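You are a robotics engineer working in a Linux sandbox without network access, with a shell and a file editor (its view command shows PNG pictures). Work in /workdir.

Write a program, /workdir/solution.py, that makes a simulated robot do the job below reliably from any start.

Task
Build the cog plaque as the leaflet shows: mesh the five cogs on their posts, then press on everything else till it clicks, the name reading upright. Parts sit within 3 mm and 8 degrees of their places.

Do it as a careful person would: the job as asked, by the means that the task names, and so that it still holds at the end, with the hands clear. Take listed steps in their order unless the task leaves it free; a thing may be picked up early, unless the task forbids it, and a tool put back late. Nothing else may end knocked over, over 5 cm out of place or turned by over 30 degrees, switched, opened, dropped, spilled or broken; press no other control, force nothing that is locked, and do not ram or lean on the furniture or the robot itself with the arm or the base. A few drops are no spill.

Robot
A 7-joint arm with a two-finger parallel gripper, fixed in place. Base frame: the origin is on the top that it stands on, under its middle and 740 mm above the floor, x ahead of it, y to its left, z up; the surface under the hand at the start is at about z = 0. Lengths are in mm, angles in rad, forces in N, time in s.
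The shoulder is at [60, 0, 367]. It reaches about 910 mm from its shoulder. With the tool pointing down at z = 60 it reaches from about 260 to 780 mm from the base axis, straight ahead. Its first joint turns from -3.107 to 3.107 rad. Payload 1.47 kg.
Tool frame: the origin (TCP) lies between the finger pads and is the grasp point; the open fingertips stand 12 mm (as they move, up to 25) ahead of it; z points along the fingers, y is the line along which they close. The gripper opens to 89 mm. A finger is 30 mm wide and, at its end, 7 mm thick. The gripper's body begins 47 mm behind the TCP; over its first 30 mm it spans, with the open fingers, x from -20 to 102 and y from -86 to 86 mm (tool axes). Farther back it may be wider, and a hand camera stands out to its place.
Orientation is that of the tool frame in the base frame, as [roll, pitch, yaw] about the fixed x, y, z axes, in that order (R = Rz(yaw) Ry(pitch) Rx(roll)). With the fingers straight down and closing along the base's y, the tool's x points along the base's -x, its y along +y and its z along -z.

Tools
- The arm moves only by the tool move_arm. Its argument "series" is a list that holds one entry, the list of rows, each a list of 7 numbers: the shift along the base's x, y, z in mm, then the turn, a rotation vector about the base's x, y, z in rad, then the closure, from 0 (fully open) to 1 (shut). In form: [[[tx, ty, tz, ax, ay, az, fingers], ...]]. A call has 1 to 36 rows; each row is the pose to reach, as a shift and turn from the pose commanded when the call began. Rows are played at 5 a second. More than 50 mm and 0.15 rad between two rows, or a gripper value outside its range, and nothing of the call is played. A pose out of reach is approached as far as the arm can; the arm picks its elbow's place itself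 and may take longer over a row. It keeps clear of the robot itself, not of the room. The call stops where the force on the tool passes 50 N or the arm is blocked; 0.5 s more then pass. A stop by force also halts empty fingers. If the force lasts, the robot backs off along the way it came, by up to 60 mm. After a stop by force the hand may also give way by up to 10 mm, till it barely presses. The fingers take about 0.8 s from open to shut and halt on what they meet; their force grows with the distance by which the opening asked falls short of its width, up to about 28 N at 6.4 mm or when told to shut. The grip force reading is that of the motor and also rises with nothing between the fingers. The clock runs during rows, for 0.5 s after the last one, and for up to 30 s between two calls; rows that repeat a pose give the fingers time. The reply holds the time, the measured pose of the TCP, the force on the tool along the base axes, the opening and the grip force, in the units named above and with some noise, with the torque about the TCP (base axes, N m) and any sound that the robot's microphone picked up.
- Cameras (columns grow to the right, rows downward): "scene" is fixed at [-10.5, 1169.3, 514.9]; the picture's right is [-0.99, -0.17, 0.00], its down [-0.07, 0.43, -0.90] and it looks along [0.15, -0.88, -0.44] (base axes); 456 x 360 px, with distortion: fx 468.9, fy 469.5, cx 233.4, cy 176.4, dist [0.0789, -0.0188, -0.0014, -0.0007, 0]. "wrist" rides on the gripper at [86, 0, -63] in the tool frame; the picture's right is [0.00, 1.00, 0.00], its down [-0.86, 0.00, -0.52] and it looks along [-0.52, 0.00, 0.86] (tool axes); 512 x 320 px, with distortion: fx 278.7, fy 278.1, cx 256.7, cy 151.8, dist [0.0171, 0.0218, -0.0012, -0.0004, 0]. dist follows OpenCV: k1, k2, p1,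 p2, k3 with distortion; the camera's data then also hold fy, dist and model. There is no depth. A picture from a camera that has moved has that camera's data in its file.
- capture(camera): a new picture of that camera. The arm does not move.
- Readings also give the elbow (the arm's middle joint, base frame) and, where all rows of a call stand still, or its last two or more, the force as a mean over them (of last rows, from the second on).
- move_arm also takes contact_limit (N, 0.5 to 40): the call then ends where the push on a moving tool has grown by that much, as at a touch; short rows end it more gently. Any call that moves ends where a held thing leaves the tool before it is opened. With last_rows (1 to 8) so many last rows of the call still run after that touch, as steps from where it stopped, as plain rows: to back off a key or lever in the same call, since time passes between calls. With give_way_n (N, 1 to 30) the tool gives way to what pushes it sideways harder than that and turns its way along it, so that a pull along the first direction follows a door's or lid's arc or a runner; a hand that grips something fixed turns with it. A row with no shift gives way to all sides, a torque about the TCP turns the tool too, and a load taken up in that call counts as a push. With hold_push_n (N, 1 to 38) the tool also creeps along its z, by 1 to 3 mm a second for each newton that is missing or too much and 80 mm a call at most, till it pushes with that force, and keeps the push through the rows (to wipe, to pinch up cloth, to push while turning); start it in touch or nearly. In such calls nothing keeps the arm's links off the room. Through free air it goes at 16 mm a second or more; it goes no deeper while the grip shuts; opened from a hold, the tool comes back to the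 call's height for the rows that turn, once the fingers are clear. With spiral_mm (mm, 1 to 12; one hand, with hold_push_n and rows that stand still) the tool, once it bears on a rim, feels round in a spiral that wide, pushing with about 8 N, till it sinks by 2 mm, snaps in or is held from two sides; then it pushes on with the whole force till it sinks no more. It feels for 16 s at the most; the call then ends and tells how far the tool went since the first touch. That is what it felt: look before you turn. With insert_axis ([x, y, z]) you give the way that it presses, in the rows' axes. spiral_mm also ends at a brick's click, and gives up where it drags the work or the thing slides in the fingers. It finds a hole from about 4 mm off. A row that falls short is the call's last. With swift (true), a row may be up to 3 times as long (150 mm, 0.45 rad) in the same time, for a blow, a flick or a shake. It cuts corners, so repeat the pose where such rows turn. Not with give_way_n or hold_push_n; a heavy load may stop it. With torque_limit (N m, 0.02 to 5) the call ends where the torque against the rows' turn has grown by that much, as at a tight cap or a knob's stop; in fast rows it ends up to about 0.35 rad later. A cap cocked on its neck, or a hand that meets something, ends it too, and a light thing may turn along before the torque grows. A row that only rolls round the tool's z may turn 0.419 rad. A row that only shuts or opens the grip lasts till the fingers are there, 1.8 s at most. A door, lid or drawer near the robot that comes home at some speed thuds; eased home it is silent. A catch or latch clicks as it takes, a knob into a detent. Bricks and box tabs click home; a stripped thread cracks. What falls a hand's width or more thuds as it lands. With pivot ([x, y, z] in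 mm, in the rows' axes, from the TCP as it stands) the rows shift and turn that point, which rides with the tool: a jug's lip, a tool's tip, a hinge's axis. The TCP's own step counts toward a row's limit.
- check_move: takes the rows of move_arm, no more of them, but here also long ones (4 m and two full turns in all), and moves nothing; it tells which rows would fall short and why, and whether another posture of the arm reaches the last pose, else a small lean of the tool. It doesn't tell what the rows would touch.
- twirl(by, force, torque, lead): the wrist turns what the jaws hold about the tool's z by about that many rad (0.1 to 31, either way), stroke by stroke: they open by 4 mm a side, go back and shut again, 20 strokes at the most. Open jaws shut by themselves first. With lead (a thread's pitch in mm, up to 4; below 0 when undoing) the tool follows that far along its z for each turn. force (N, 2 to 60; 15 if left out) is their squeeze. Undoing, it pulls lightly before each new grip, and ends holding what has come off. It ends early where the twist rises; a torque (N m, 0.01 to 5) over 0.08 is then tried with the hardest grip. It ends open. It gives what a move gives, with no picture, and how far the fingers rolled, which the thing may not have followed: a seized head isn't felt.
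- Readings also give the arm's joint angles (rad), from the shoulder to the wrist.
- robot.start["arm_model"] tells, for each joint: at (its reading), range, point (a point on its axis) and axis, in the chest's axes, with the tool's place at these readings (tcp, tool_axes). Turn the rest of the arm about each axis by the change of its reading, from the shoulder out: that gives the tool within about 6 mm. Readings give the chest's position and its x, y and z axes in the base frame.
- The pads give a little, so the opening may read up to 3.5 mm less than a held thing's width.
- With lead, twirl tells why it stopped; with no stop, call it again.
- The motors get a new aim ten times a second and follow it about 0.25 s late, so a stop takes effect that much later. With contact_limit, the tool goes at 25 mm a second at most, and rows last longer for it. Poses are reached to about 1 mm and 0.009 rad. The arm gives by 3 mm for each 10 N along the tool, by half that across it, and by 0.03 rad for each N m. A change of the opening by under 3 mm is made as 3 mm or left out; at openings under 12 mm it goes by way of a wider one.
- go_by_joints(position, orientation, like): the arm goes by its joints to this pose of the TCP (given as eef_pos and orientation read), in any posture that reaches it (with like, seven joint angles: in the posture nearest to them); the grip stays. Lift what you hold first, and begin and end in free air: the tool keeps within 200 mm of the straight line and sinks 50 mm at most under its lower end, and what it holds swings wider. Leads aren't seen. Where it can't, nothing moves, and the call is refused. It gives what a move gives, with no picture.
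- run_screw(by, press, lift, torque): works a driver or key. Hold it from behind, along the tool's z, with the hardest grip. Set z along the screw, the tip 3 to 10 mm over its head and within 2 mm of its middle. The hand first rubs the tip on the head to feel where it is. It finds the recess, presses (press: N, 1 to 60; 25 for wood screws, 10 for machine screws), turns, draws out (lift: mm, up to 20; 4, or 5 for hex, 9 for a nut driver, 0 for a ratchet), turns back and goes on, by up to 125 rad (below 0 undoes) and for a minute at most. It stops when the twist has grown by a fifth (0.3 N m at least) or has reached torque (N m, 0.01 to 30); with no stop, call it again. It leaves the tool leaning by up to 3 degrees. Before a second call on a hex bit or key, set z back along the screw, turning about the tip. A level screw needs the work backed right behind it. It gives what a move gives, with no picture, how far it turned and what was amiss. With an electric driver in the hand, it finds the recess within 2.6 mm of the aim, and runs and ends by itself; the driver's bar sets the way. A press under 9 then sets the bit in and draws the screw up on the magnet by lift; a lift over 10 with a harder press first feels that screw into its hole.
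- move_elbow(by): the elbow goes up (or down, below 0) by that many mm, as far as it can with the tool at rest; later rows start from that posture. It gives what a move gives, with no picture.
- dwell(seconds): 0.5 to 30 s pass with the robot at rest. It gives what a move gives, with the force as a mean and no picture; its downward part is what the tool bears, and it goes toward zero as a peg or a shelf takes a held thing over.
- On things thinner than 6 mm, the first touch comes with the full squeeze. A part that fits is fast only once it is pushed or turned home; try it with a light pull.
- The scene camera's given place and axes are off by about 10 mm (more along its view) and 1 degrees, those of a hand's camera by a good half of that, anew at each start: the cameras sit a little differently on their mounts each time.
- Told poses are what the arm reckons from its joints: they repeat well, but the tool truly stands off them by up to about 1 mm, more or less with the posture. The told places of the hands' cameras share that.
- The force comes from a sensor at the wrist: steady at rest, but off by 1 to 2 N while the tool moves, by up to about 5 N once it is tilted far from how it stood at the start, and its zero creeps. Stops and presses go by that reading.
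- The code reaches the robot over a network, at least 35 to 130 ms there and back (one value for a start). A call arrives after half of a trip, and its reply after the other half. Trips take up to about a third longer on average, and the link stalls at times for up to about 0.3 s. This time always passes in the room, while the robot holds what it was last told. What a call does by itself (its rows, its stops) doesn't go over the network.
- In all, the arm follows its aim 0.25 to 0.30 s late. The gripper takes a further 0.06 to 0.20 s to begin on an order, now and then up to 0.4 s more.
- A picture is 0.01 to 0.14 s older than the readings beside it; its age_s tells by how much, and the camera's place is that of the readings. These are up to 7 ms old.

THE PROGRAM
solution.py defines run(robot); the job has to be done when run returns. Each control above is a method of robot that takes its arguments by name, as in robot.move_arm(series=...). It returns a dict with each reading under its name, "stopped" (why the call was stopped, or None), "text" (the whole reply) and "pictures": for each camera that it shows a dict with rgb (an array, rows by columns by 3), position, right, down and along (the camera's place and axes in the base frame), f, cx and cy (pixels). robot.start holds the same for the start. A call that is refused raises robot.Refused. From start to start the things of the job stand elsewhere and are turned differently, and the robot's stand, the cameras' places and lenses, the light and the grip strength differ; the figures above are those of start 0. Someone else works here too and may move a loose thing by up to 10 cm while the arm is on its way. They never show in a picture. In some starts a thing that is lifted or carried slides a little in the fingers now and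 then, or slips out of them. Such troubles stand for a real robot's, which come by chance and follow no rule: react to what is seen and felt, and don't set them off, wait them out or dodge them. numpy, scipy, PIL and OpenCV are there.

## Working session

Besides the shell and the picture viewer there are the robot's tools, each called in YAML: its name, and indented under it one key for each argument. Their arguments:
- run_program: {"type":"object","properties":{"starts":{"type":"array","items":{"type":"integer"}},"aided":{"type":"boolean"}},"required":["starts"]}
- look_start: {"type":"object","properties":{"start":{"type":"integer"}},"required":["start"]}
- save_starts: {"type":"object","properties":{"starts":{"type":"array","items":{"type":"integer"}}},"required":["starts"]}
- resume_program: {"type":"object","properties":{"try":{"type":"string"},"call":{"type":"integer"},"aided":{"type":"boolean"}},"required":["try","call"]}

Start 0 reads:
t: 0.0
eef_pos: [414.4, 235.8, 341.2]
orientation: [-3.139, 0.0, -3.14]
contact_force: [0.0, 0.0, 0.0]
ft_torque: [0.0, 0.0, 0.0]
finger_gap: 88.7
finger_force: 0.1
joint angles: [0.724, -0.155, -0.129, 2.168, -0.024, 1.129, -2.538]
elbow: [69.0, -0.9, 665.1]
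chest position: [0.1, -0.1, 367.1]
chest axes: [[1.0, 0.0004, 0.0], [-0.0004, 1.0, 0.0], [0.0, 0.0, 1.0]]
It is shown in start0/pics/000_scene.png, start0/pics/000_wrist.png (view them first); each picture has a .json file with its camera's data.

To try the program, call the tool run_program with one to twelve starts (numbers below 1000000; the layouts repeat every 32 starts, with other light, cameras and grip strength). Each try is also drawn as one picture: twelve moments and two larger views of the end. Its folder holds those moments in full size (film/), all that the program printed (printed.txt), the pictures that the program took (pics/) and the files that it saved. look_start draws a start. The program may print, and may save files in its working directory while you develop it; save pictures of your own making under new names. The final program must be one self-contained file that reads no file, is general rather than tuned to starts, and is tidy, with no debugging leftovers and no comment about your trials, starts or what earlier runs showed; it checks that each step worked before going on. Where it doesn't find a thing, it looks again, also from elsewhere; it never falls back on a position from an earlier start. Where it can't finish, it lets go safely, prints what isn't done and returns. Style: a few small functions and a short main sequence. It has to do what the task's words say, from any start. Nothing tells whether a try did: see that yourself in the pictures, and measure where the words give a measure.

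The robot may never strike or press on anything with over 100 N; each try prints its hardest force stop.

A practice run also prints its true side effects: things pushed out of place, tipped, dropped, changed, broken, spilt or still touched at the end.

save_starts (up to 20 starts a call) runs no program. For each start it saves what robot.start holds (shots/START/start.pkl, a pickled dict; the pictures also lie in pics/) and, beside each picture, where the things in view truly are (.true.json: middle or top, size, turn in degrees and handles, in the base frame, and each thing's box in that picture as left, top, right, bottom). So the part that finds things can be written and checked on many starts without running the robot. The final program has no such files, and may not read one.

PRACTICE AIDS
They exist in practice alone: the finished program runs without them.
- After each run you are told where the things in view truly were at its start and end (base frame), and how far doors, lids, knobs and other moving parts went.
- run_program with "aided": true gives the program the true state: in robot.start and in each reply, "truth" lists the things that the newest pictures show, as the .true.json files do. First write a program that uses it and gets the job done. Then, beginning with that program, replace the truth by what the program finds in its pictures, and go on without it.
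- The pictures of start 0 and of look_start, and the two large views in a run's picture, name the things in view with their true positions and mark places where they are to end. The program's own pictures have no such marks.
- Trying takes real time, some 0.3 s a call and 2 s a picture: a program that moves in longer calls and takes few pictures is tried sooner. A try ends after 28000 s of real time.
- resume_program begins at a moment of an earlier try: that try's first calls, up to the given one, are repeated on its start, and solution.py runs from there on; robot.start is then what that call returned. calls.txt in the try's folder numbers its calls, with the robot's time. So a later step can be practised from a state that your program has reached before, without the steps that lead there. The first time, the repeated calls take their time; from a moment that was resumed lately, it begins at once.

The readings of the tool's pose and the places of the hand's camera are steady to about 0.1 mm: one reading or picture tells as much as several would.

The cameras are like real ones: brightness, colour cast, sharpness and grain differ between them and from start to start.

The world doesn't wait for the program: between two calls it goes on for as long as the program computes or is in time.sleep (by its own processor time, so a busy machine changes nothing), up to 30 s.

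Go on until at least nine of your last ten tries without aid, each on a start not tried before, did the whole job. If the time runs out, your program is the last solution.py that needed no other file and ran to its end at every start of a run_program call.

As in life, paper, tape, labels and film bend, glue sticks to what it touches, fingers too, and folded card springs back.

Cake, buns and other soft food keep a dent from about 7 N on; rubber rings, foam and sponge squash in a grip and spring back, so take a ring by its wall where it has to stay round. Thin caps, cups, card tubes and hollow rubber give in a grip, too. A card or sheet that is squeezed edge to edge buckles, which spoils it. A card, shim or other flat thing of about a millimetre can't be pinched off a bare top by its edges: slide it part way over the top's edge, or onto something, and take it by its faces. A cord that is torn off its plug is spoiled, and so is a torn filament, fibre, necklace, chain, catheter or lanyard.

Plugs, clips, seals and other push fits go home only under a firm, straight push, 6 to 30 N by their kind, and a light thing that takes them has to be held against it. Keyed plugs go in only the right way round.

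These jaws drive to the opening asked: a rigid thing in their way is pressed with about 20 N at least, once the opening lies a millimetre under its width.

```bash
cd /workdir; ls -laR . | head -50; cat start0/pics/*.json; nproc; free -g; python3 -c "import cv2, numpy, scipy; print(cv2.__version__, numpy.__version__, scipy.__version__)"
```

```text
.:
total 16
drwxr-xr-x  4 agent agent 4096 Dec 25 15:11 .
drwxr-xr-x 22 root  root  4096 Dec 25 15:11 ..
drwxr-xr-x  2 agent agent 4096 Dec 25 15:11 pics
drwxr-xr-x  3 agent agent 4096 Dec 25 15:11 start0

./pics:
total 8
drwxr-xr-x 2 agent agent 4096 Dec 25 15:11 .
drwxr-xr-x 4 agent agent 4096 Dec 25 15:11 ..

./start0:
total 12
drwxr-xr-x 3 agent agent 4096 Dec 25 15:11 .
drwxr-xr-x 4 agent agent 4096 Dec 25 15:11 ..
drwxr-xr-x 2 agent agent 4096 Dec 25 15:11 pics

./start0/pics:
total 484
drwxr-xr-x 2 agent agent   4096 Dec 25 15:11 .
drwxr-xr-x 3 agent agent   4096 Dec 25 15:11 ..
-rw-r--r-- 1 agent agent    275 Jan  1  1970 000_scene.json
-rw-r--r-- 1 agent agent 250999 Jan  1  1970 000_scene.png
-rw-r--r-- 1 agent agent    273 Jan  1  1970 000_wrist.json
-rw-r--r-- 1 agent agent 222529 Jan  1  1970 000_wrist.png
{"position": [-10.5, 1169.3, 514.9], "right": [-0.986, -0.1668, 0.0], "down": [-0.0736, 0.435, -0.8974], "along": [0.1497, -0.8848, -0.4412], "f": 468.9, "cx": 233.4, "cy": 176.4, "fy": 469.5, "dist": [0.0789, -0.0188, -0.0014, -0.0007, 0], "model": "radial", "age_s": 0.047}{"position": [329.3, 235.4, 403.7], "right": [-0.0022, 1.0, -0.0014], "down": [0.8558, 0.0026, 0.5174], "along": [0.5174, -0.0001, -0.8558], "f": 278.7, "cx": 256.7, "cy": 151.8, "fy": 278.1, "dist": [0.0171, 0.0218, -0.0012, -0.0004, 0], "model": "radial", "age_s": 0.045}2
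               total        used        free      shared  buff/cache   available
Mem:               3           0           3           0           0           3
Swap:              0           0           0
4.12.0 2.3.5 1.16.1
```

View /workdir/start0/pics/000_scene.png

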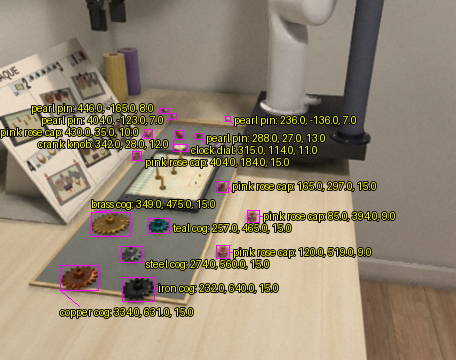

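View /workdir/start0/pics/000_wrist.png

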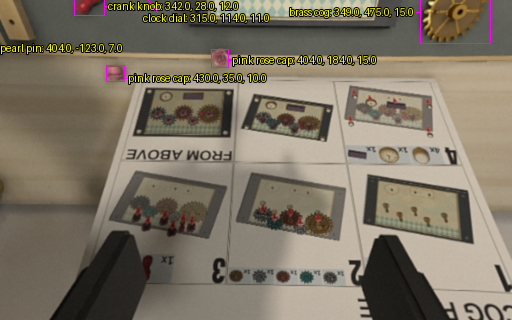

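save_starts:
  starts: [0,1,2,3,4,5,6,7,8,9,10,11,12,13,14,15,16,17,18,19]

```text
shots/0: start.pkl, pics/000_scene.true.json, pics/000_wrist.true.json
shots/1: start.pkl, pics/000_scene.true.json, pics/000_wrist.true.json
shots/2: start.pkl, pics/000_scene.true.json, pics/000_wrist.true.json
shots/3: start.pkl, pics/000_scene.true.json, pics/000_wrist.true.json
shots/4: start.pkl, pics/000_scene.true.json, pics/000_wrist.true.json
shots/5: start.pkl, pics/000_scene.true.json, pics/000_wrist.true.json
shots/6: start.pkl, pics/000_scene.true.json, pics/000_wrist.true.json
shots/7: start.pkl, pics/000_scene.true.json, pics/000_wrist.true.json
shots/8: start.pkl, pics/000_scene.true.json, pics/000_wrist.true.json
shots/9: start.pkl, pics/000_scene.true.json, pics/000_wrist.true.json
shots/10: start.pkl, pics/000_scene.true.json, pics/000_wrist.true.json
shots/11: start.pkl, pics/000_scene.true.json, pics/000_wrist.true.json
shots/12: start.pkl, pics/000_scene.true.json, pics/000_wrist.true.json
shots/13: start.pkl, pics/000_scene.true.json, pics/000_wrist.true.json
shots/14: start.pkl, pics/000_scene.true.json, pics/000_wrist.true.json
shots/15: start.pkl, pics/000_scene.true.json, pics/000_wrist.true.json
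shots/16: start.pkl, pics/000_scene.true.json, pics/000_wrist.true.json
shots/17: start.pkl, pics/000_scene.true.json, pics/000_wrist.true.json
shots/18: start.pkl, pics/000_scene.true.json, pics/000_wrist.true.json
shots/19: start.pkl, pics/000_scene.true.json, pics/000_wrist.true.json
```

look_start:
  start: 1

```text
t: 0.0
eef_pos: [191.6, 351.9, 286.0]
orientation: [3.14, 0.002, -3.141]
contact_force: [0.0, 0.0, 0.0]
ft_torque: [0.0, 0.0, 0.0]
finger_gap: 88.7
finger_force: 0.0
joint angles: [1.098, -0.269, 0.11, 2.442, 0.035, 0.965, -1.958]
elbow: [42.0, -22.3, 663.1]
chest position: [-0.0, 0.0, 367.2]
chest axes: [[1.0, 0.0004, 0.0], [-0.0004, 1.0, 0.0], [0.0, 0.0, 1.0]]
pictures: runs/002_start1/pics/000_scene.png, runs/002_start1/pics/000_wrist.png
```

```bash
cd /workdir; cat shots/0/pics/000_scene.true.json; echo; cat shots/0/pics/000_wrist.true.json; ls -R shots/0 runs; python3 -c "
import pickle
d=pickle.load(open('shots/0/start.pkl','rb'))
for k,v in d.items():
    if k=='pictures':
        for c,p in v.items(): print(c,{a:(b if a!='rgb' else b.shape) for a,b in p.items()})
    else: print(k,v)
"
```

```text
{"time_s": 0.0, "things": [{"name": "brass cog", "centre": [349.0, 475.0, 15.0], "size": [71.0, 71.0, 17.0], "yaw": -90.0, "tilt": 0, "foot_top_z": [6.0, 23.0], "box": [91, 212, 130, 236]}, {"name": "steel cog", "centre": [274.0, 560.0, 15.0], "size": [35.0, 34.0, 17.0], "yaw": -67.0, "tilt": 0, "foot_top_z": [6.0, 23.0], "box": [121, 246, 142, 262]}, {"name": "copper cog", "centre": [334.0, 631.0, 15.0], "size": [56.0, 56.0, 17.0], "yaw": 71.0, "tilt": 0, "foot_top_z": [6.0, 23.0], "box": [60, 265, 98, 290]}, {"name": "teal cog", "centre": [257.0, 465.0, 15.0], "size": [41.0, 41.0, 17.0], "yaw": -21.0, "tilt": 0, "foot_top_z": [6.0, 23.0], "box":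 [148, 218, 169, 233]}, {"name": "iron cog", "centre": [232.0, 640.0, 15.0], "size": [50.0, 50.0, 17.0], "yaw": 32.0, "tilt": 0, "foot_top_z": [6.0, 23.0], "box": [122, 277, 154, 301]}, {"name": "pink rose cap", "centre": [165.0, 297.0, 15.0], "size": [22.0, 23.0, 19.0], "yaw": -69.0, "tilt": 0, "foot_top_z": [6.0, 25.0], "box": [217, 181, 228, 192]}, {"name": "pink rose cap", "centre": [404.0, 184.0, 15.0], "size": [22.0, 23.0, 19.0], "yaw": 96.0, "tilt": 0, "foot_top_z": [6.0, 25.0], "box": [132, 151, 141, 160]}, {"name": "pink rose cap", "centre": [120.0, 519.0, 9.0], "size": [22.0, 23.0, 19.0], "yaw": -38.0, "tilt": 0, "foot_top_z": [0.0, 19.0], "box": [216, 245, 229, 258]}, {"name": "pink rose cap", "centre": [430.0, 35.0, 10.0], "size": [22.0, 23.0, 19.0], "yaw": -68.0, "tilt": 81, "foot_top_z": [-5.0, 26.0], "box": [144, 129, 152, 138]}, {"name": "pink rose cap", "centre": [85.0, 394.0, 9.0], "size": [22.0, 23.0, 19.0], "yaw": 113.0, "tilt": 0, "foot_top_z": [0.0, 19.0], "box": [247, 210, 259, 222]}, {"name": "pearl pin", "centre": [236.0, -136.0, 7.0], "size": [15.0, 15.0, 24.0], "yaw": 9.0, "tilt": 91, "foot_top_z": [-1.0, 16.0], "box": [225, 116, 230, 121]}, {"name": "pearl pin", "centre": [288.0, 27.0, 13.0], "size": [15.0, 15.0, 24.0], "yaw": -113.0, "tilt": 91, "foot_top_z": [6.0, 21.0], "box": [195, 133, 202, 139]}, {"name": "pearl pin", "centre": [446.0, -165.0, 8.0], "size": [15.0, 15.0, 24.0], "yaw": 96.0, "tilt": 91, "foot_top_z": [-1.0, 16.0], "box": [160, 108, 168, 113]}, {"name": "pearl pin", "centre": [404.0, -123.0, 7.0], "size": [15.0, 15.0, 24.0], "yaw": -142.0, "tilt": 91, "foot_top_z": [-3.0, 18.0], "box": [170, 113, 176, 119]}, {"name": "crank knob", "centre": [342.0, 28.0, 12.0], "size": [13.0, 13.0, 36.0], "yaw": -56.0, "tilt": 89, "foot_top_z":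 [6.0, 19.0], "box": [175, 130, 183, 139]}, {"name": "clock dial", "centre": [315.0, 114.0, 11.0], "size": [34.0, 34.0, 10.0], "yaw": 0.0, "tilt": 0, "foot_top_z": [6.0, 16.0], "box": [173, 144, 187, 151]}]}
{"time_s": 0.0, "things": [{"name": "brass cog", "centre": [349.0, 475.0, 15.0], "size": [71.0, 71.0, 17.0], "yaw": -90.0, "tilt": 0, "foot_top_z": [6.0, 23.0], "box": [420, -23, 490, 43]}, {"name": "steel cog", "centre": [274.0, 560.0, 15.0], "size": [35.0, 34.0, 17.0], "yaw": -67.0, "tilt": 0, "foot_top_z": [6.0, 23.0]}, {"name": "copper cog", "centre": [334.0, 631.0, 15.0], "size": [56.0, 56.0, 17.0], "yaw": 71.0, "tilt": 0, "foot_top_z": [6.0, 23.0]}, {"name": "teal cog", "centre": [257.0, 465.0, 15.0], "size": [41.0, 41.0, 17.0], "yaw": -21.0, "tilt": 0, "foot_top_z": [6.0, 23.0]}, {"name": "iron cog", "centre": [232.0, 640.0, 15.0], "size": [50.0, 50.0, 17.0], "yaw": 32.0, "tilt": 0, "foot_top_z": [6.0, 23.0]}, {"name": "pink rose cap", "centre": [165.0, 297.0, 15.0], "size": [22.0, 23.0, 19.0], "yaw": -69.0, "tilt": 0, "foot_top_z": [6.0, 25.0]}, {"name": "pink rose cap", "centre": [404.0, 184.0, 15.0], "size": [22.0, 23.0, 19.0], "yaw": 96.0, "tilt": 0, "foot_top_z": [6.0, 25.0], "box": [211, 49, 228, 67]}, {"name": "pink rose cap", "centre": [120.0, 519.0, 9.0], "size": [22.0, 23.0, 19.0], "yaw": -38.0, "tilt": 0, "foot_top_z": [0.0, 19.0]}, {"name": "pink rose cap", "centre": [430.0, 35.0, 10.0], "size": [22.0, 23.0, 19.0], "yaw": -68.0, "tilt": 81, "foot_top_z": [-5.0, 26.0], "box": [106, 65, 124, 81]}, {"name": "pink rose cap", "centre": [85.0, 394.0, 9.0], "size": [22.0, 23.0, 19.0], "yaw": 113.0, "tilt": 0, "foot_top_z": [0.0, 19.0]}, {"name": "pearl pin", "centre": [236.0, -136.0, 7.0], "size": [15.0, 15.0, 24.0], "yaw": 9.0, "tilt": 91, "foot_top_z":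 [-1.0, 16.0]}, {"name": "pearl pin", "centre": [288.0, 27.0, 13.0], "size": [15.0, 15.0, 24.0], "yaw": -113.0, "tilt": 91, "foot_top_z": [6.0, 21.0]}, {"name": "pearl pin", "centre": [446.0, -165.0, 8.0], "size": [15.0, 15.0, 24.0], "yaw": 96.0, "tilt": 91, "foot_top_z": [-1.0, 16.0]}, {"name": "pearl pin", "centre": [404.0, -123.0, 7.0], "size": [15.0, 15.0, 24.0], "yaw": -142.0, "tilt": 91, "foot_top_z": [-3.0, 18.0], "box": [-22, 40, -2, 56]}, {"name": "crank knob", "centre": [342.0, 28.0, 12.0], "size": [13.0, 13.0, 36.0], "yaw": -56.0, "tilt": 89, "foot_top_z": [6.0, 19.0], "box": [74, -14, 104, 15]}, {"name": "clock dial", "centre": [315.0, 114.0, 11.0], "size": [34.0, 34.0, 10.0], "yaw": 0.0, "tilt": 0, "foot_top_z": [6.0, 16.0], "box": [143, -19, 172, -7]}]}runs:
002_start1

runs/002_start1:
pics

runs/002_start1/pics:
000_scene.json
000_scene.png
000_wrist.json
000_wrist.png

shots/0:
pics
start.pkl

shots/0/pics:
000_scene.json
000_scene.png
000_scene.true.json
000_wrist.json
000_wrist.png
000_wrist.true.json
stopped None
text t: 0.0
eef_pos: [414.4, 235.8, 341.2]
orientation: [-3.139, 0.0, -3.14]
contact_force: [0.0, 0.0, 0.0]
ft_torque: [0.0, 0.0, 0.0]
finger_gap: 88.7
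finger_force: 0.1
joint angles: [0.724, -0.155, -0.129, 2.168, -0.024, 1.129, -2.538]
elbow: [69.0, -0.9, 665.1]
chest position: [0.1, -0.1, 367.1]
chest axes: [[1.0, 0.0004, 0.0], [-0.0004, 1.0, 0.0], [0.0, 0.0, 1.0]]
t 0.0
eef_pos [414.4, 235.8, 341.2]
orientation [-3.139, 0.0, -3.14]
contact_force [0.0, 0.0, 0.0]
ft_torque [0.0, 0.0, 0.0]
finger_gap 88.7
finger_force 0.1
joint angles [0.724, -0.155, -0.129, 2.168, -0.024, 1.129, -2.538]
elbow [69.0, -0.9, 665.1]
chest position [0.1, -0.1, 367.1]
chest axes [[1.0, 0.0004, 0.0], [-0.0004, 1.0, 0.0], [0.0, 0.0, 1.0]]
scene {'position': array([ -10.5, 1169.3,  514.9]), 'right': array([-0.986 , -0.1668,  0.    ]), 'down': array([-0.0736,  0.435 , -0.8974]), 'along': array([ 0.1497, -0.8848, -0.4412]), 'f': 468.9, 'cx': 233.4, 'cy': 176.4, 'fy': 469.5, 'dist': array([ 0.0789, -0.0188, -0.0014, -0.0007,  0.    ]), 'model': 'radial', 'age_s': 0.047, 'rgb': (360, 456, 3)}
wrist {'position': array([329.3, 235.4, 403.7]), 'right': array([-0.0022,  1.    , -0.0014]), 'down': array([0.8558, 0.0026, 0.5174]), 'along': array([ 5.174e-01, -1.000e-04, -8.558e-01]), 'f': 278.7, 'cx': 256.7, 'cy': 151.8, 'fy': 278.1, 'dist': array([ 0.0171,  0.0218, -0.0012, -0.0004,  0.    ]), 'model': 'radial', 'age_s': 0.045, 'rgb': (320, 512, 3)}
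arm_model {'at': [0.72361, -0.15551, -0.1295, 2.16752, -0.02356, 1.1287, -2.53701], 'range': [[-3.05433, 3.05433], [-2.02458, 2.05949], [-3.05433, 3.05433], [-0.05236, 3.15905], [-3.05433, 3.05433], [-1.65806, 3.10669], [-3.05433, 3.05433]], 'point': [[60.0, 0.0, 0.0], [60.0, 0.0, 0.0], [26.0, -30.0, 289.5], [69.0, -1.1, 297.6], [351.8, 192.5, 221.0], [351.8, 192.5, 221.0], [414.4, 235.7, 123.9]], 'axis': [[0.0, 0.0, 1.0], [-0.6621, 0.7494, 0.0], [-0.116, -0.1025, 0.9879], [-0.561, 0.8276, 0.02], [0.7432, 0.5142, -0.4281], [-0.5695, 0.822, -0.0013], [0.0005, -0.0012, -1.0]], 'slides': [False, False, False, False, False, False, False], 'tcp': [414.4, 235.5, -25.9], 'tool_axes': [[-1.0, -0.0013, -0.0005], [-0.0013, 1.0, -0.0012], [0.0005, -0.0012, -1.0]]}
```

View /workdir/runs/002_start1/pics/000_scene.png

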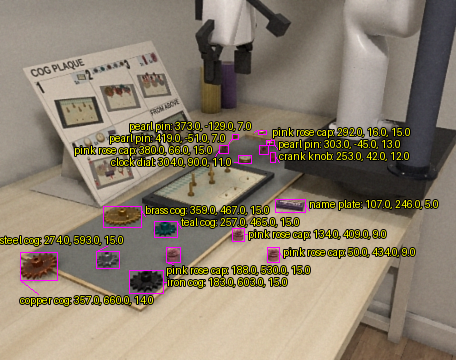

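View /workdir/runs/002_start1/pics/000_wrist.png

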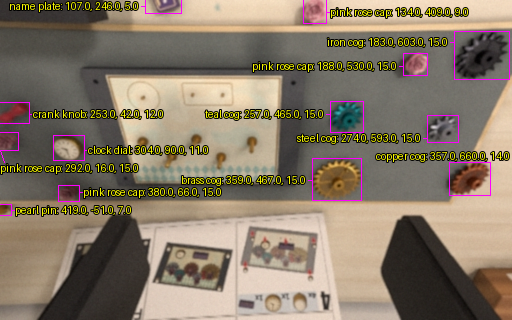

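save_starts:
  starts: [20,21,22,23,24,25,26,27,28,29,30,31]

```text
shots/20: start.pkl, pics/000_scene.true.json, pics/000_wrist.true.json
shots/21: start.pkl, pics/000_scene.true.json, pics/000_wrist.true.json
shots/22: start.pkl, pics/000_scene.true.json, pics/000_wrist.true.json
shots/23: start.pkl, pics/000_scene.true.json, pics/000_wrist.true.json
shots/24: start.pkl, pics/000_scene.true.json, pics/000_wrist.true.json
shots/25: start.pkl, pics/000_scene.true.json, pics/000_wrist.true.json
shots/26: start.pkl, pics/000_scene.true.json, pics/000_wrist.true.json
shots/27: start.pkl, pics/000_scene.true.json, pics/000_wrist.true.json
shots/28: start.pkl, pics/000_scene.true.json, pics/000_wrist.true.json
shots/29: start.pkl, pics/000_scene.true.json, pics/000_wrist.true.json
shots/30: start.pkl, pics/000_scene.true.json, pics/000_wrist.true.json
shots/31: start.pkl, pics/000_scene.true.json, pics/000_wrist.true.json
```

```bash
cd /workdir; cat > t1.py <<'E'
import json,pickle,sys
for s in range(32):
    d=pickle.load(open(f'shots/{s}/start.pkl','rb'))
    T={}
    for c in('scene','wrist'):
        for t in json.load(open(f'shots/{s}/pics/000_{c}.true.json'))['things']:
            T[(t['name'],tuple(t['centre']))]=t
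    print('---',s,d['eef_pos'],d['pictures']['scene']['position'],len(T))
    if s<int(sys.argv[1]):
      for k,t in sorted(T.items()):
        print('  ',{a:b for a,b in t.items() if a!='box'})
E
python3 t1.py 5
```

```text
--- 0 [414.4, 235.8, 341.2] [ -10.5 1169.3  514.9] 16
   {'name': 'brass cog', 'centre': [349.0, 475.0, 15.0], 'size': [71.0, 71.0, 17.0], 'yaw': -90.0, 'tilt': 0, 'foot_top_z': [6.0, 23.0]}
   {'name': 'clock dial', 'centre': [315.0, 114.0, 11.0], 'size': [34.0, 34.0, 10.0], 'yaw': 0.0, 'tilt': 0, 'foot_top_z': [6.0, 16.0]}
   {'name': 'copper cog', 'centre': [334.0, 631.0, 15.0], 'size': [56.0, 56.0, 17.0], 'yaw': 71.0, 'tilt': 0, 'foot_top_z': [6.0, 23.0]}
   {'name': 'crank knob', 'centre': [342.0, 28.0, 12.0], 'size': [13.0, 13.0, 36.0], 'yaw': -56.0, 'tilt': 89, 'foot_top_z': [6.0, 19.0]}
   {'name': 'iron cog', 'centre': [232.0, 640.0, 15.0], 'size': [50.0, 50.0, 17.0], 'yaw': 32.0, 'tilt': 0, 'foot_top_z': [6.0, 23.0]}
   {'name': 'pearl pin', 'centre': [236.0, -136.0, 7.0], 'size': [15.0, 15.0, 24.0], 'yaw': 9.0, 'tilt': 91, 'foot_top_z': [-1.0, 16.0]}
   {'name': 'pearl pin', 'centre': [288.0, 27.0, 13.0], 'size': [15.0, 15.0, 24.0], 'yaw': -113.0, 'tilt': 91, 'foot_top_z': [6.0, 21.0]}
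   {'name': 'pearl pin', 'centre': [404.0, -123.0, 7.0], 'size': [15.0, 15.0, 24.0], 'yaw': -142.0, 'tilt': 91, 'foot_top_z': [-3.0, 18.0]}
   {'name': 'pearl pin', 'centre': [446.0, -165.0, 8.0], 'size': [15.0, 15.0, 24.0], 'yaw': 96.0, 'tilt': 91, 'foot_top_z': [-1.0, 16.0]}
   {'name': 'pink rose cap', 'centre': [85.0, 394.0, 9.0], 'size': [22.0, 23.0, 19.0], 'yaw': 113.0, 'tilt': 0, 'foot_top_z': [0.0, 19.0]}
   {'name': 'pink rose cap', 'centre': [120.0, 519.0, 9.0], 'size': [22.0, 23.0, 19.0], 'yaw': -38.0, 'tilt': 0, 'foot_top_z': [0.0, 19.0]}
   {'name': 'pink rose cap', 'centre': [165.0, 297.0, 15.0], 'size': [22.0, 23.0, 19.0], 'yaw': -69.0, 'tilt': 0, 'foot_top_z': [6.0, 25.0]}
   {'name': 'pink rose cap', 'centre': [404.0, 184.0, 15.0], 'size': [22.0, 23.0, 19.0], 'yaw': 96.0, 'tilt': 0, 'foot_top_z': [6.0, 25.0]}
   {'name': 'pink rose cap', 'centre': [430.0, 35.0, 10.0], 'size': [22.0, 23.0, 19.0], 'yaw': -68.0, 'tilt': 81, 'foot_top_z': [-5.0, 26.0]}
   {'name': 'steel cog', 'centre': [274.0, 560.0, 15.0], 'size': [35.0, 34.0, 17.0], 'yaw': -67.0, 'tilt': 0, 'foot_top_z': [6.0, 23.0]}
   {'name': 'teal cog', 'centre': [257.0, 465.0, 15.0], 'size': [41.0, 41.0, 17.0], 'yaw': -21.0, 'tilt': 0, 'foot_top_z': [6.0, 23.0]}
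--- 1 [191.6, 351.9, 286.0] [-239.6 1074.   458.3] 16
   {'name': 'brass cog', 'centre': [359.0, 467.0, 15.0], 'size': [71.0, 71.0, 17.0], 'yaw': 158.0, 'tilt': 0, 'foot_top_z': [6.0, 23.0]}
   {'name': 'clock dial', 'centre': [304.0, 90.0, 11.0], 'size': [34.0, 34.0, 10.0], 'yaw': -90.0, 'tilt': 0, 'foot_top_z': [6.0, 16.0]}
   {'name': 'copper cog', 'centre': [357.0, 660.0, 14.0], 'size': [56.0, 56.0, 17.0], 'yaw': -110.0, 'tilt': 11, 'foot_top_z': [-2.0, 29.0]}
   {'name': 'crank knob', 'centre': [253.0, 42.0, 12.0], 'size': [13.0, 13.0, 36.0], 'yaw': -147.0, 'tilt': 89, 'foot_top_z': [3.0, 21.0]}
   {'name': 'iron cog', 'centre': [183.0, 603.0, 15.0], 'size': [50.0, 50.0, 17.0], 'yaw': 28.0, 'tilt': 0, 'foot_top_z': [6.0, 23.0]}
   {'name': 'name plate', 'centre': [107.0, 246.0, 5.0], 'size': [56.0, 24.0, 10.0], 'yaw': 15.0, 'tilt': 0, 'foot_top_z': [0.0, 10.0]}
   {'name': 'pearl pin', 'centre': [303.0, -45.0, 13.0], 'size': [15.0, 15.0, 24.0], 'yaw': 113.0, 'tilt': 91, 'foot_top_z': [5.0, 22.0]}
   {'name': 'pearl pin', 'centre': [373.0, -129.0, 7.0], 'size': [15.0, 15.0, 24.0], 'yaw': -53.0, 'tilt': 91, 'foot_top_z': [-3.0, 18.0]}
   {'name': 'pearl pin', 'centre': [419.0, -51.0, 7.0], 'size': [15.0, 15.0, 24.0], 'yaw': -91.0, 'tilt': 91, 'foot_top_z': [0.0, 15.0]}
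   {'name': 'pink rose cap', 'centre': [50.0, 434.0, 9.0], 'size': [22.0, 23.0, 19.0], 'yaw': 6.0, 'tilt': 0, 'foot_top_z': [0.0, 19.0]}
   {'name': 'pink rose cap', 'centre': [134.0, 409.0, 9.0], 'size': [22.0, 23.0, 19.0], 'yaw': -5.0, 'tilt': 0, 'foot_top_z': [0.0, 19.0]}
   {'name': 'pink rose cap', 'centre': [188.0, 530.0, 15.0], 'size': [22.0, 23.0, 19.0], 'yaw': 127.0, 'tilt': 0, 'foot_top_z': [6.0, 25.0]}
   {'name': 'pink rose cap', 'centre': [292.0, 16.0, 15.0], 'size': [22.0, 23.0, 19.0], 'yaw': 31.0, 'tilt': 0, 'foot_top_z': [6.0, 25.0]}
   {'name': 'pink rose cap', 'centre': [380.0, 66.0, 15.0], 'size': [22.0, 23.0, 19.0], 'yaw': 68.0, 'tilt': 0, 'foot_top_z': [6.0, 25.0]}
   {'name': 'steel cog', 'centre': [274.0, 593.0, 15.0], 'size': [35.0, 34.0, 17.0], 'yaw': 150.0, 'tilt': 0, 'foot_top_z': [6.0, 23.0]}
   {'name': 'teal cog', 'centre': [257.0, 465.0, 15.0], 'size': [41.0, 41.0, 17.0], 'yaw': -21.0, 'tilt': 0, 'foot_top_z': [6.0, 23.0]}
--- 2 [219.0, -335.2, 282.4] [1040.1  416.7  520.3] 16
   {'name': 'brass cog', 'centre': [637.0, -354.0, 15.0], 'size': [71.0, 71.0, 17.0], 'yaw': 88.0, 'tilt': 0, 'foot_top_z': [6.0, 23.0]}
   {'name': 'clock dial', 'centre': [204.0, -281.0, 11.0], 'size': [34.0, 34.0, 10.0], 'yaw': 72.0, 'tilt': 0, 'foot_top_z': [6.0, 16.0]}
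   {'name': 'copper cog', 'centre': [792.0, -388.0, 15.0], 'size': [56.0, 56.0, 17.0], 'yaw': -79.0, 'tilt': 0, 'foot_top_z': [6.0, 23.0]}
   {'name': 'crank knob', 'centre': [57.0, -220.0, 12.0], 'size': [13.0, 13.0, 36.0], 'yaw': -98.0, 'tilt': 89, 'foot_top_z': [6.0, 19.0]}
   {'name': 'iron cog', 'centre': [757.0, -158.0, 15.0], 'size': [50.0, 50.0, 17.0], 'yaw': 49.0, 'tilt': 0, 'foot_top_z': [6.0, 23.0]}
   {'name': 'pearl pin', 'centre': [51.0, -284.0, 13.0], 'size': [15.0, 15.0, 24.0], 'yaw': -152.0, 'tilt': 91, 'foot_top_z': [6.0, 21.0]}
   {'name': 'pearl pin', 'centre': [104.0, -465.0, 8.0], 'size': [15.0, 15.0, 24.0], 'yaw': 45.0, 'tilt': 91, 'foot_top_z': [-3.0, 18.0]}
   {'name': 'pearl pin', 'centre': [141.0, -339.0, 13.0], 'size': [15.0, 15.0, 24.0], 'yaw': 35.0, 'tilt': 91, 'foot_top_z': [6.0, 21.0]}
   {'name': 'pearl pin', 'centre': [158.0, -293.0, 13.0], 'size': [15.0, 15.0, 24.0], 'yaw': -69.0, 'tilt': 91, 'foot_top_z': [6.0, 21.0]}
   {'name': 'pink rose cap', 'centre': [122.0, -388.0, 15.0], 'size': [22.0, 23.0, 19.0], 'yaw': -159.0, 'tilt': 0, 'foot_top_z': [6.0, 25.0]}
   {'name': 'pink rose cap', 'centre': [343.0, -395.0, 15.0], 'size': [22.0, 23.0, 19.0], 'yaw': -24.0, 'tilt': 0, 'foot_top_z': [6.0, 25.0]}
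   {'name': 'pink rose cap', 'centre': [458.0, -156.0, 15.0], 'size': [22.0, 23.0, 19.0], 'yaw': -11.0, 'tilt': 0, 'foot_top_z': [6.0, 25.0]}
   {'name': 'pink rose cap', 'centre': [500.0, -157.0, 15.0], 'size': [22.0, 23.0, 19.0], 'yaw': 163.0, 'tilt': 0, 'foot_top_z': [6.0, 25.0]}
   {'name': 'pink rose cap', 'centre': [561.0, -77.0, 9.0], 'size': [22.0, 23.0, 19.0], 'yaw': -132.0, 'tilt': 0, 'foot_top_z': [0.0, 19.0]}
   {'name': 'steel cog', 'centre': [819.0, -286.0, 12.0], 'size': [35.0, 34.0, 17.0], 'yaw': 68.0, 'tilt': 12, 'foot_top_z': [-1.0, 25.0]}
   {'name': 'teal cog', 'centre': [615.0, -257.0, 15.0], 'size': [41.0, 41.0, 17.0], 'yaw': -111.0, 'tilt': 0, 'foot_top_z': [6.0, 23.0]}
--- 3 [462.1, -25.2, 320.2] [1097.2  388.2  348.8] 16
   {'name': 'brass cog', 'centre': [525.0, -349.0, 15.0], 'size': [71.0, 71.0, 17.0], 'yaw': 180.0, 'tilt': 0, 'foot_top_z': [6.0, 23.0]}
   {'name': 'clock dial', 'centre': [156.0, -300.0, 11.0], 'size': [34.0, 34.0, 10.0], 'yaw': 114.0, 'tilt': 0, 'foot_top_z': [6.0, 16.0]}
   {'name': 'copper cog', 'centre': [619.0, -406.0, 15.0], 'size': [56.0, 56.0, 17.0], 'yaw': 13.0, 'tilt': 0, 'foot_top_z': [6.0, 23.0]}
   {'name': 'crank knob', 'centre': [25.0, -294.0, 12.0], 'size': [13.0, 13.0, 36.0], 'yaw': 88.0, 'tilt': 89, 'foot_top_z': [3.0, 21.0]}
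   {'name': 'iron cog', 'centre': [708.0, -257.0, 14.0], 'size': [50.0, 50.0, 17.0], 'yaw': 27.0, 'tilt': 14, 'foot_top_z': [-2.0, 30.0]}
   {'name': 'name plate', 'centre': [104.0, -218.0, 11.0], 'size': [56.0, 24.0, 10.0], 'yaw': 154.0, 'tilt': 0, 'foot_top_z': [6.0, 16.0]}
   {'name': 'pearl pin', 'centre': [4.0, -217.0, 13.0], 'size': [15.0, 15.0, 24.0], 'yaw': -29.0, 'tilt': 91, 'foot_top_z': [5.0, 22.0]}
   {'name': 'pearl pin', 'centre': [44.0, -385.0, 13.0], 'size': [15.0, 15.0, 24.0], 'yaw': 46.0, 'tilt': 91, 'foot_top_z': [5.0, 22.0]}
   {'name': 'pearl pin', 'centre': [82.0, -311.0, 13.0], 'size': [15.0, 15.0, 24.0], 'yaw': 95.0, 'tilt': 91, 'foot_top_z': [5.0, 22.0]}
   {'name': 'pink rose cap', 'centre': [40.0, -343.0, 15.0], 'size': [22.0, 23.0, 19.0], 'yaw': -15.0, 'tilt': 0, 'foot_top_z': [6.0, 25.0]}
   {'name': 'pink rose cap', 'centre': [123.0, -379.0, 15.0], 'size': [22.0, 23.0, 19.0], 'yaw': -123.0, 'tilt': 0, 'foot_top_z': [6.0, 25.0]}
   {'name': 'pink rose cap', 'centre': [243.0, -104.0, 9.0], 'size': [22.0, 23.0, 19.0], 'yaw': -166.0, 'tilt': 0, 'foot_top_z': [0.0, 19.0]}
   {'name': 'pink rose cap', 'centre': [431.0, -106.0, 9.0], 'size': [22.0, 23.0, 19.0], 'yaw': 22.0, 'tilt': 0, 'foot_top_z': [0.0, 19.0]}
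   {'name': 'pink rose cap', 'centre': [595.0, -215.0, 15.0], 'size': [22.0, 23.0, 19.0], 'yaw': -73.0, 'tilt': 0, 'foot_top_z': [6.0, 25.0]}
   {'name': 'steel cog', 'centre': [666.0, -144.0, 13.0], 'size': [35.0, 34.0, 17.0], 'yaw': 40.0, 'tilt': 18, 'foot_top_z': [-2.0, 29.0]}
   {'name': 'teal cog', 'centre': [515.0, -257.0, 15.0], 'size': [41.0, 41.0, 17.0], 'yaw': -111.0, 'tilt': 0, 'foot_top_z': [6.0, 23.0]}
--- 4 [61.9, 452.0, 260.8] [-256.4 1185.6  383.6] 16
   {'name': 'brass cog', 'centre': [349.0, 525.0, 15.0], 'size': [71.0, 71.0, 17.0], 'yaw': -90.0, 'tilt': 0, 'foot_top_z': [6.0, 23.0]}
   {'name': 'clock dial', 'centre': [304.0, 140.0, 11.0], 'size': [34.0, 34.0, 10.0], 'yaw': -90.0, 'tilt': 0, 'foot_top_z': [6.0, 16.0]}
   {'name': 'copper cog', 'centre': [291.0, 621.0, 15.0], 'size': [56.0, 56.0, 17.0], 'yaw': -29.0, 'tilt': 0, 'foot_top_z': [6.0, 23.0]}
   {'name': 'crank knob', 'centre': [345.0, -77.0, 6.0], 'size': [13.0, 13.0, 36.0], 'yaw': -74.0, 'tilt': 88, 'foot_top_z': [-3.0, 16.0]}
   {'name': 'iron cog', 'centre': [191.0, 703.0, 15.0], 'size': [50.0, 50.0, 17.0], 'yaw': 121.0, 'tilt': 0, 'foot_top_z': [6.0, 23.0]}
   {'name': 'name plate', 'centre': [219.0, 125.0, 11.0], 'size': [56.0, 24.0, 10.0], 'yaw': -90.0, 'tilt': 0, 'foot_top_z': [6.0, 16.0]}
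   {'name': 'pearl pin', 'centre': [263.0, 22.0, 13.0], 'size': [15.0, 15.0, 24.0], 'yaw': 41.0, 'tilt': 91, 'foot_top_z': [6.0, 21.0]}
   {'name': 'pearl pin', 'centre': [345.0, 31.0, 13.0], 'size': [15.0, 15.0, 24.0], 'yaw': 136.0, 'tilt': 91, 'foot_top_z': [6.0, 21.0]}
   {'name': 'pink rose cap', 'centre': [70.0, 442.0, 9.0], 'size': [22.0, 23.0, 19.0], 'yaw': 175.0, 'tilt': 0, 'foot_top_z': [0.0, 19.0]}
   {'name': 'pink rose cap', 'centre': [122.0, 378.0, 9.0], 'size': [22.0, 23.0, 19.0], 'yaw': 54.0, 'tilt': 0, 'foot_top_z': [0.0, 19.0]}
   {'name': 'pink rose cap', 'centre': [137.0, 504.0, 12.0], 'size': [22.0, 23.0, 19.0], 'yaw': -7.0, 'tilt': 21, 'foot_top_z': [-2.0, 26.0]}
   {'name': 'pink rose cap', 'centre': [379.0, 150.0, 15.0], 'size': [22.0, 23.0, 19.0], 'yaw': -90.0, 'tilt': 0, 'foot_top_z': [6.0, 25.0]}
   {'name': 'pink rose cap', 'centre': [393.0, 62.0, 15.0], 'size': [22.0, 23.0, 19.0], 'yaw': -6.0, 'tilt': 0, 'foot_top_z': [6.0, 25.0]}
   {'name': 'slate plaque', 'centre': [279.0, 325.0, 27.0], 'size': [260.0, 170.0, 43.0], 'yaw': -90.0, 'tilt': 0, 'foot_top_z': [6.0, 49.0]}
   {'name': 'steel cog', 'centre': [325.0, 718.0, 12.0], 'size': [35.0, 34.0, 17.0], 'yaw': 22.0, 'tilt': 12, 'foot_top_z': [-1.0, 25.0]}
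   {'name': 'teal cog', 'centre': [275.0, 511.0, 15.0], 'size': [41.0, 41.0, 17.0], 'yaw': 177.0, 'tilt': 0, 'foot_top_z': [6.0, 23.0]}
--- 5 [343.7, 372.1, 264.5] [-573.2  956.8  561.5] 16
--- 6 [413.0, 326.0, 350.8] [ -20.3 1107.3  426.5] 16
--- 7 [159.4, -330.1, 274.9] [1034.5  423.2  552. ] 16
--- 8 [455.7, -275.0, 267.3] [1278.3   33.2  470.9] 16
--- 9 [463.0, 6.4, 317.6] [1088.1  400.4  506.3] 16
--- 10 [489.0, -169.8, 273.2] [1271.2  111.   387.9] 16
--- 11 [1.2, 355.8, 284.9] [ -57.9 1231.7  429.3] 16
--- 12 [331.7, 406.8, 326.5] [ 661.2 1057.2  449.6] 16
--- 13 [456.4, 130.4, 305.2] [ 369.2 1437.5  375.5] 16
--- 14 [399.9, 106.9, 266.3] [-403.8 1025.3  510.1] 16
--- 15 [416.0, 64.6, 316.2] [ -79.7 1165.3  409. ] 16
--- 16 [447.7, 290.7, 304.1] [-118.4 1201.9  391.5] 16
--- 17 [462.8, 4.0, 273.2] [781.7 997.6 408.8] 16
--- 18 [140.4, 461.2, 334.0] [-259.8 1041.6  554.9] 16
--- 19 [349.8, 383.9, 258.3] [-212.9 1098.7  458.6] 16
--- 20 [534.7, 12.5, 256.9] [-245.4  990.2  467.1] 16
--- 21 [463.9, 223.1, 254.8] [ 878.7 1275.   524.5] 16
--- 22 [157.5, 397.2, 318.4] [-202.1 1005.9  540. ] 16
--- 23 [233.2, 439.9, 353.8] [-289.8 1108.   446. ] 16
--- 24 [445.5, -127.0, 321.9] [722.2 997.5 424.6] 16
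--- 25 [437.8, 305.6, 312.8] [-204.1 1080.   417.8] 16
--- 26 [463.0, 24.3, 315.4] [ -53.9 1124.3  426.3] 16
--- 27 [424.2, 111.2, 328.6] [-249.9 1066.8  374.2] 16
--- 28 [455.5, 82.9, 348.6] [-187.5 1214.8  437.4] 16
--- 29 [368.5, 131.8, 270.7] [ -48.3 1061.4  487.8] 16
--- 30 [454.5, 87.0, 288.5] [ 682.8 1062.4  377.4] 16
--- 31 [-17.3, 486.1, 329.6] [  13.6 1221.7  401. ] 16
```

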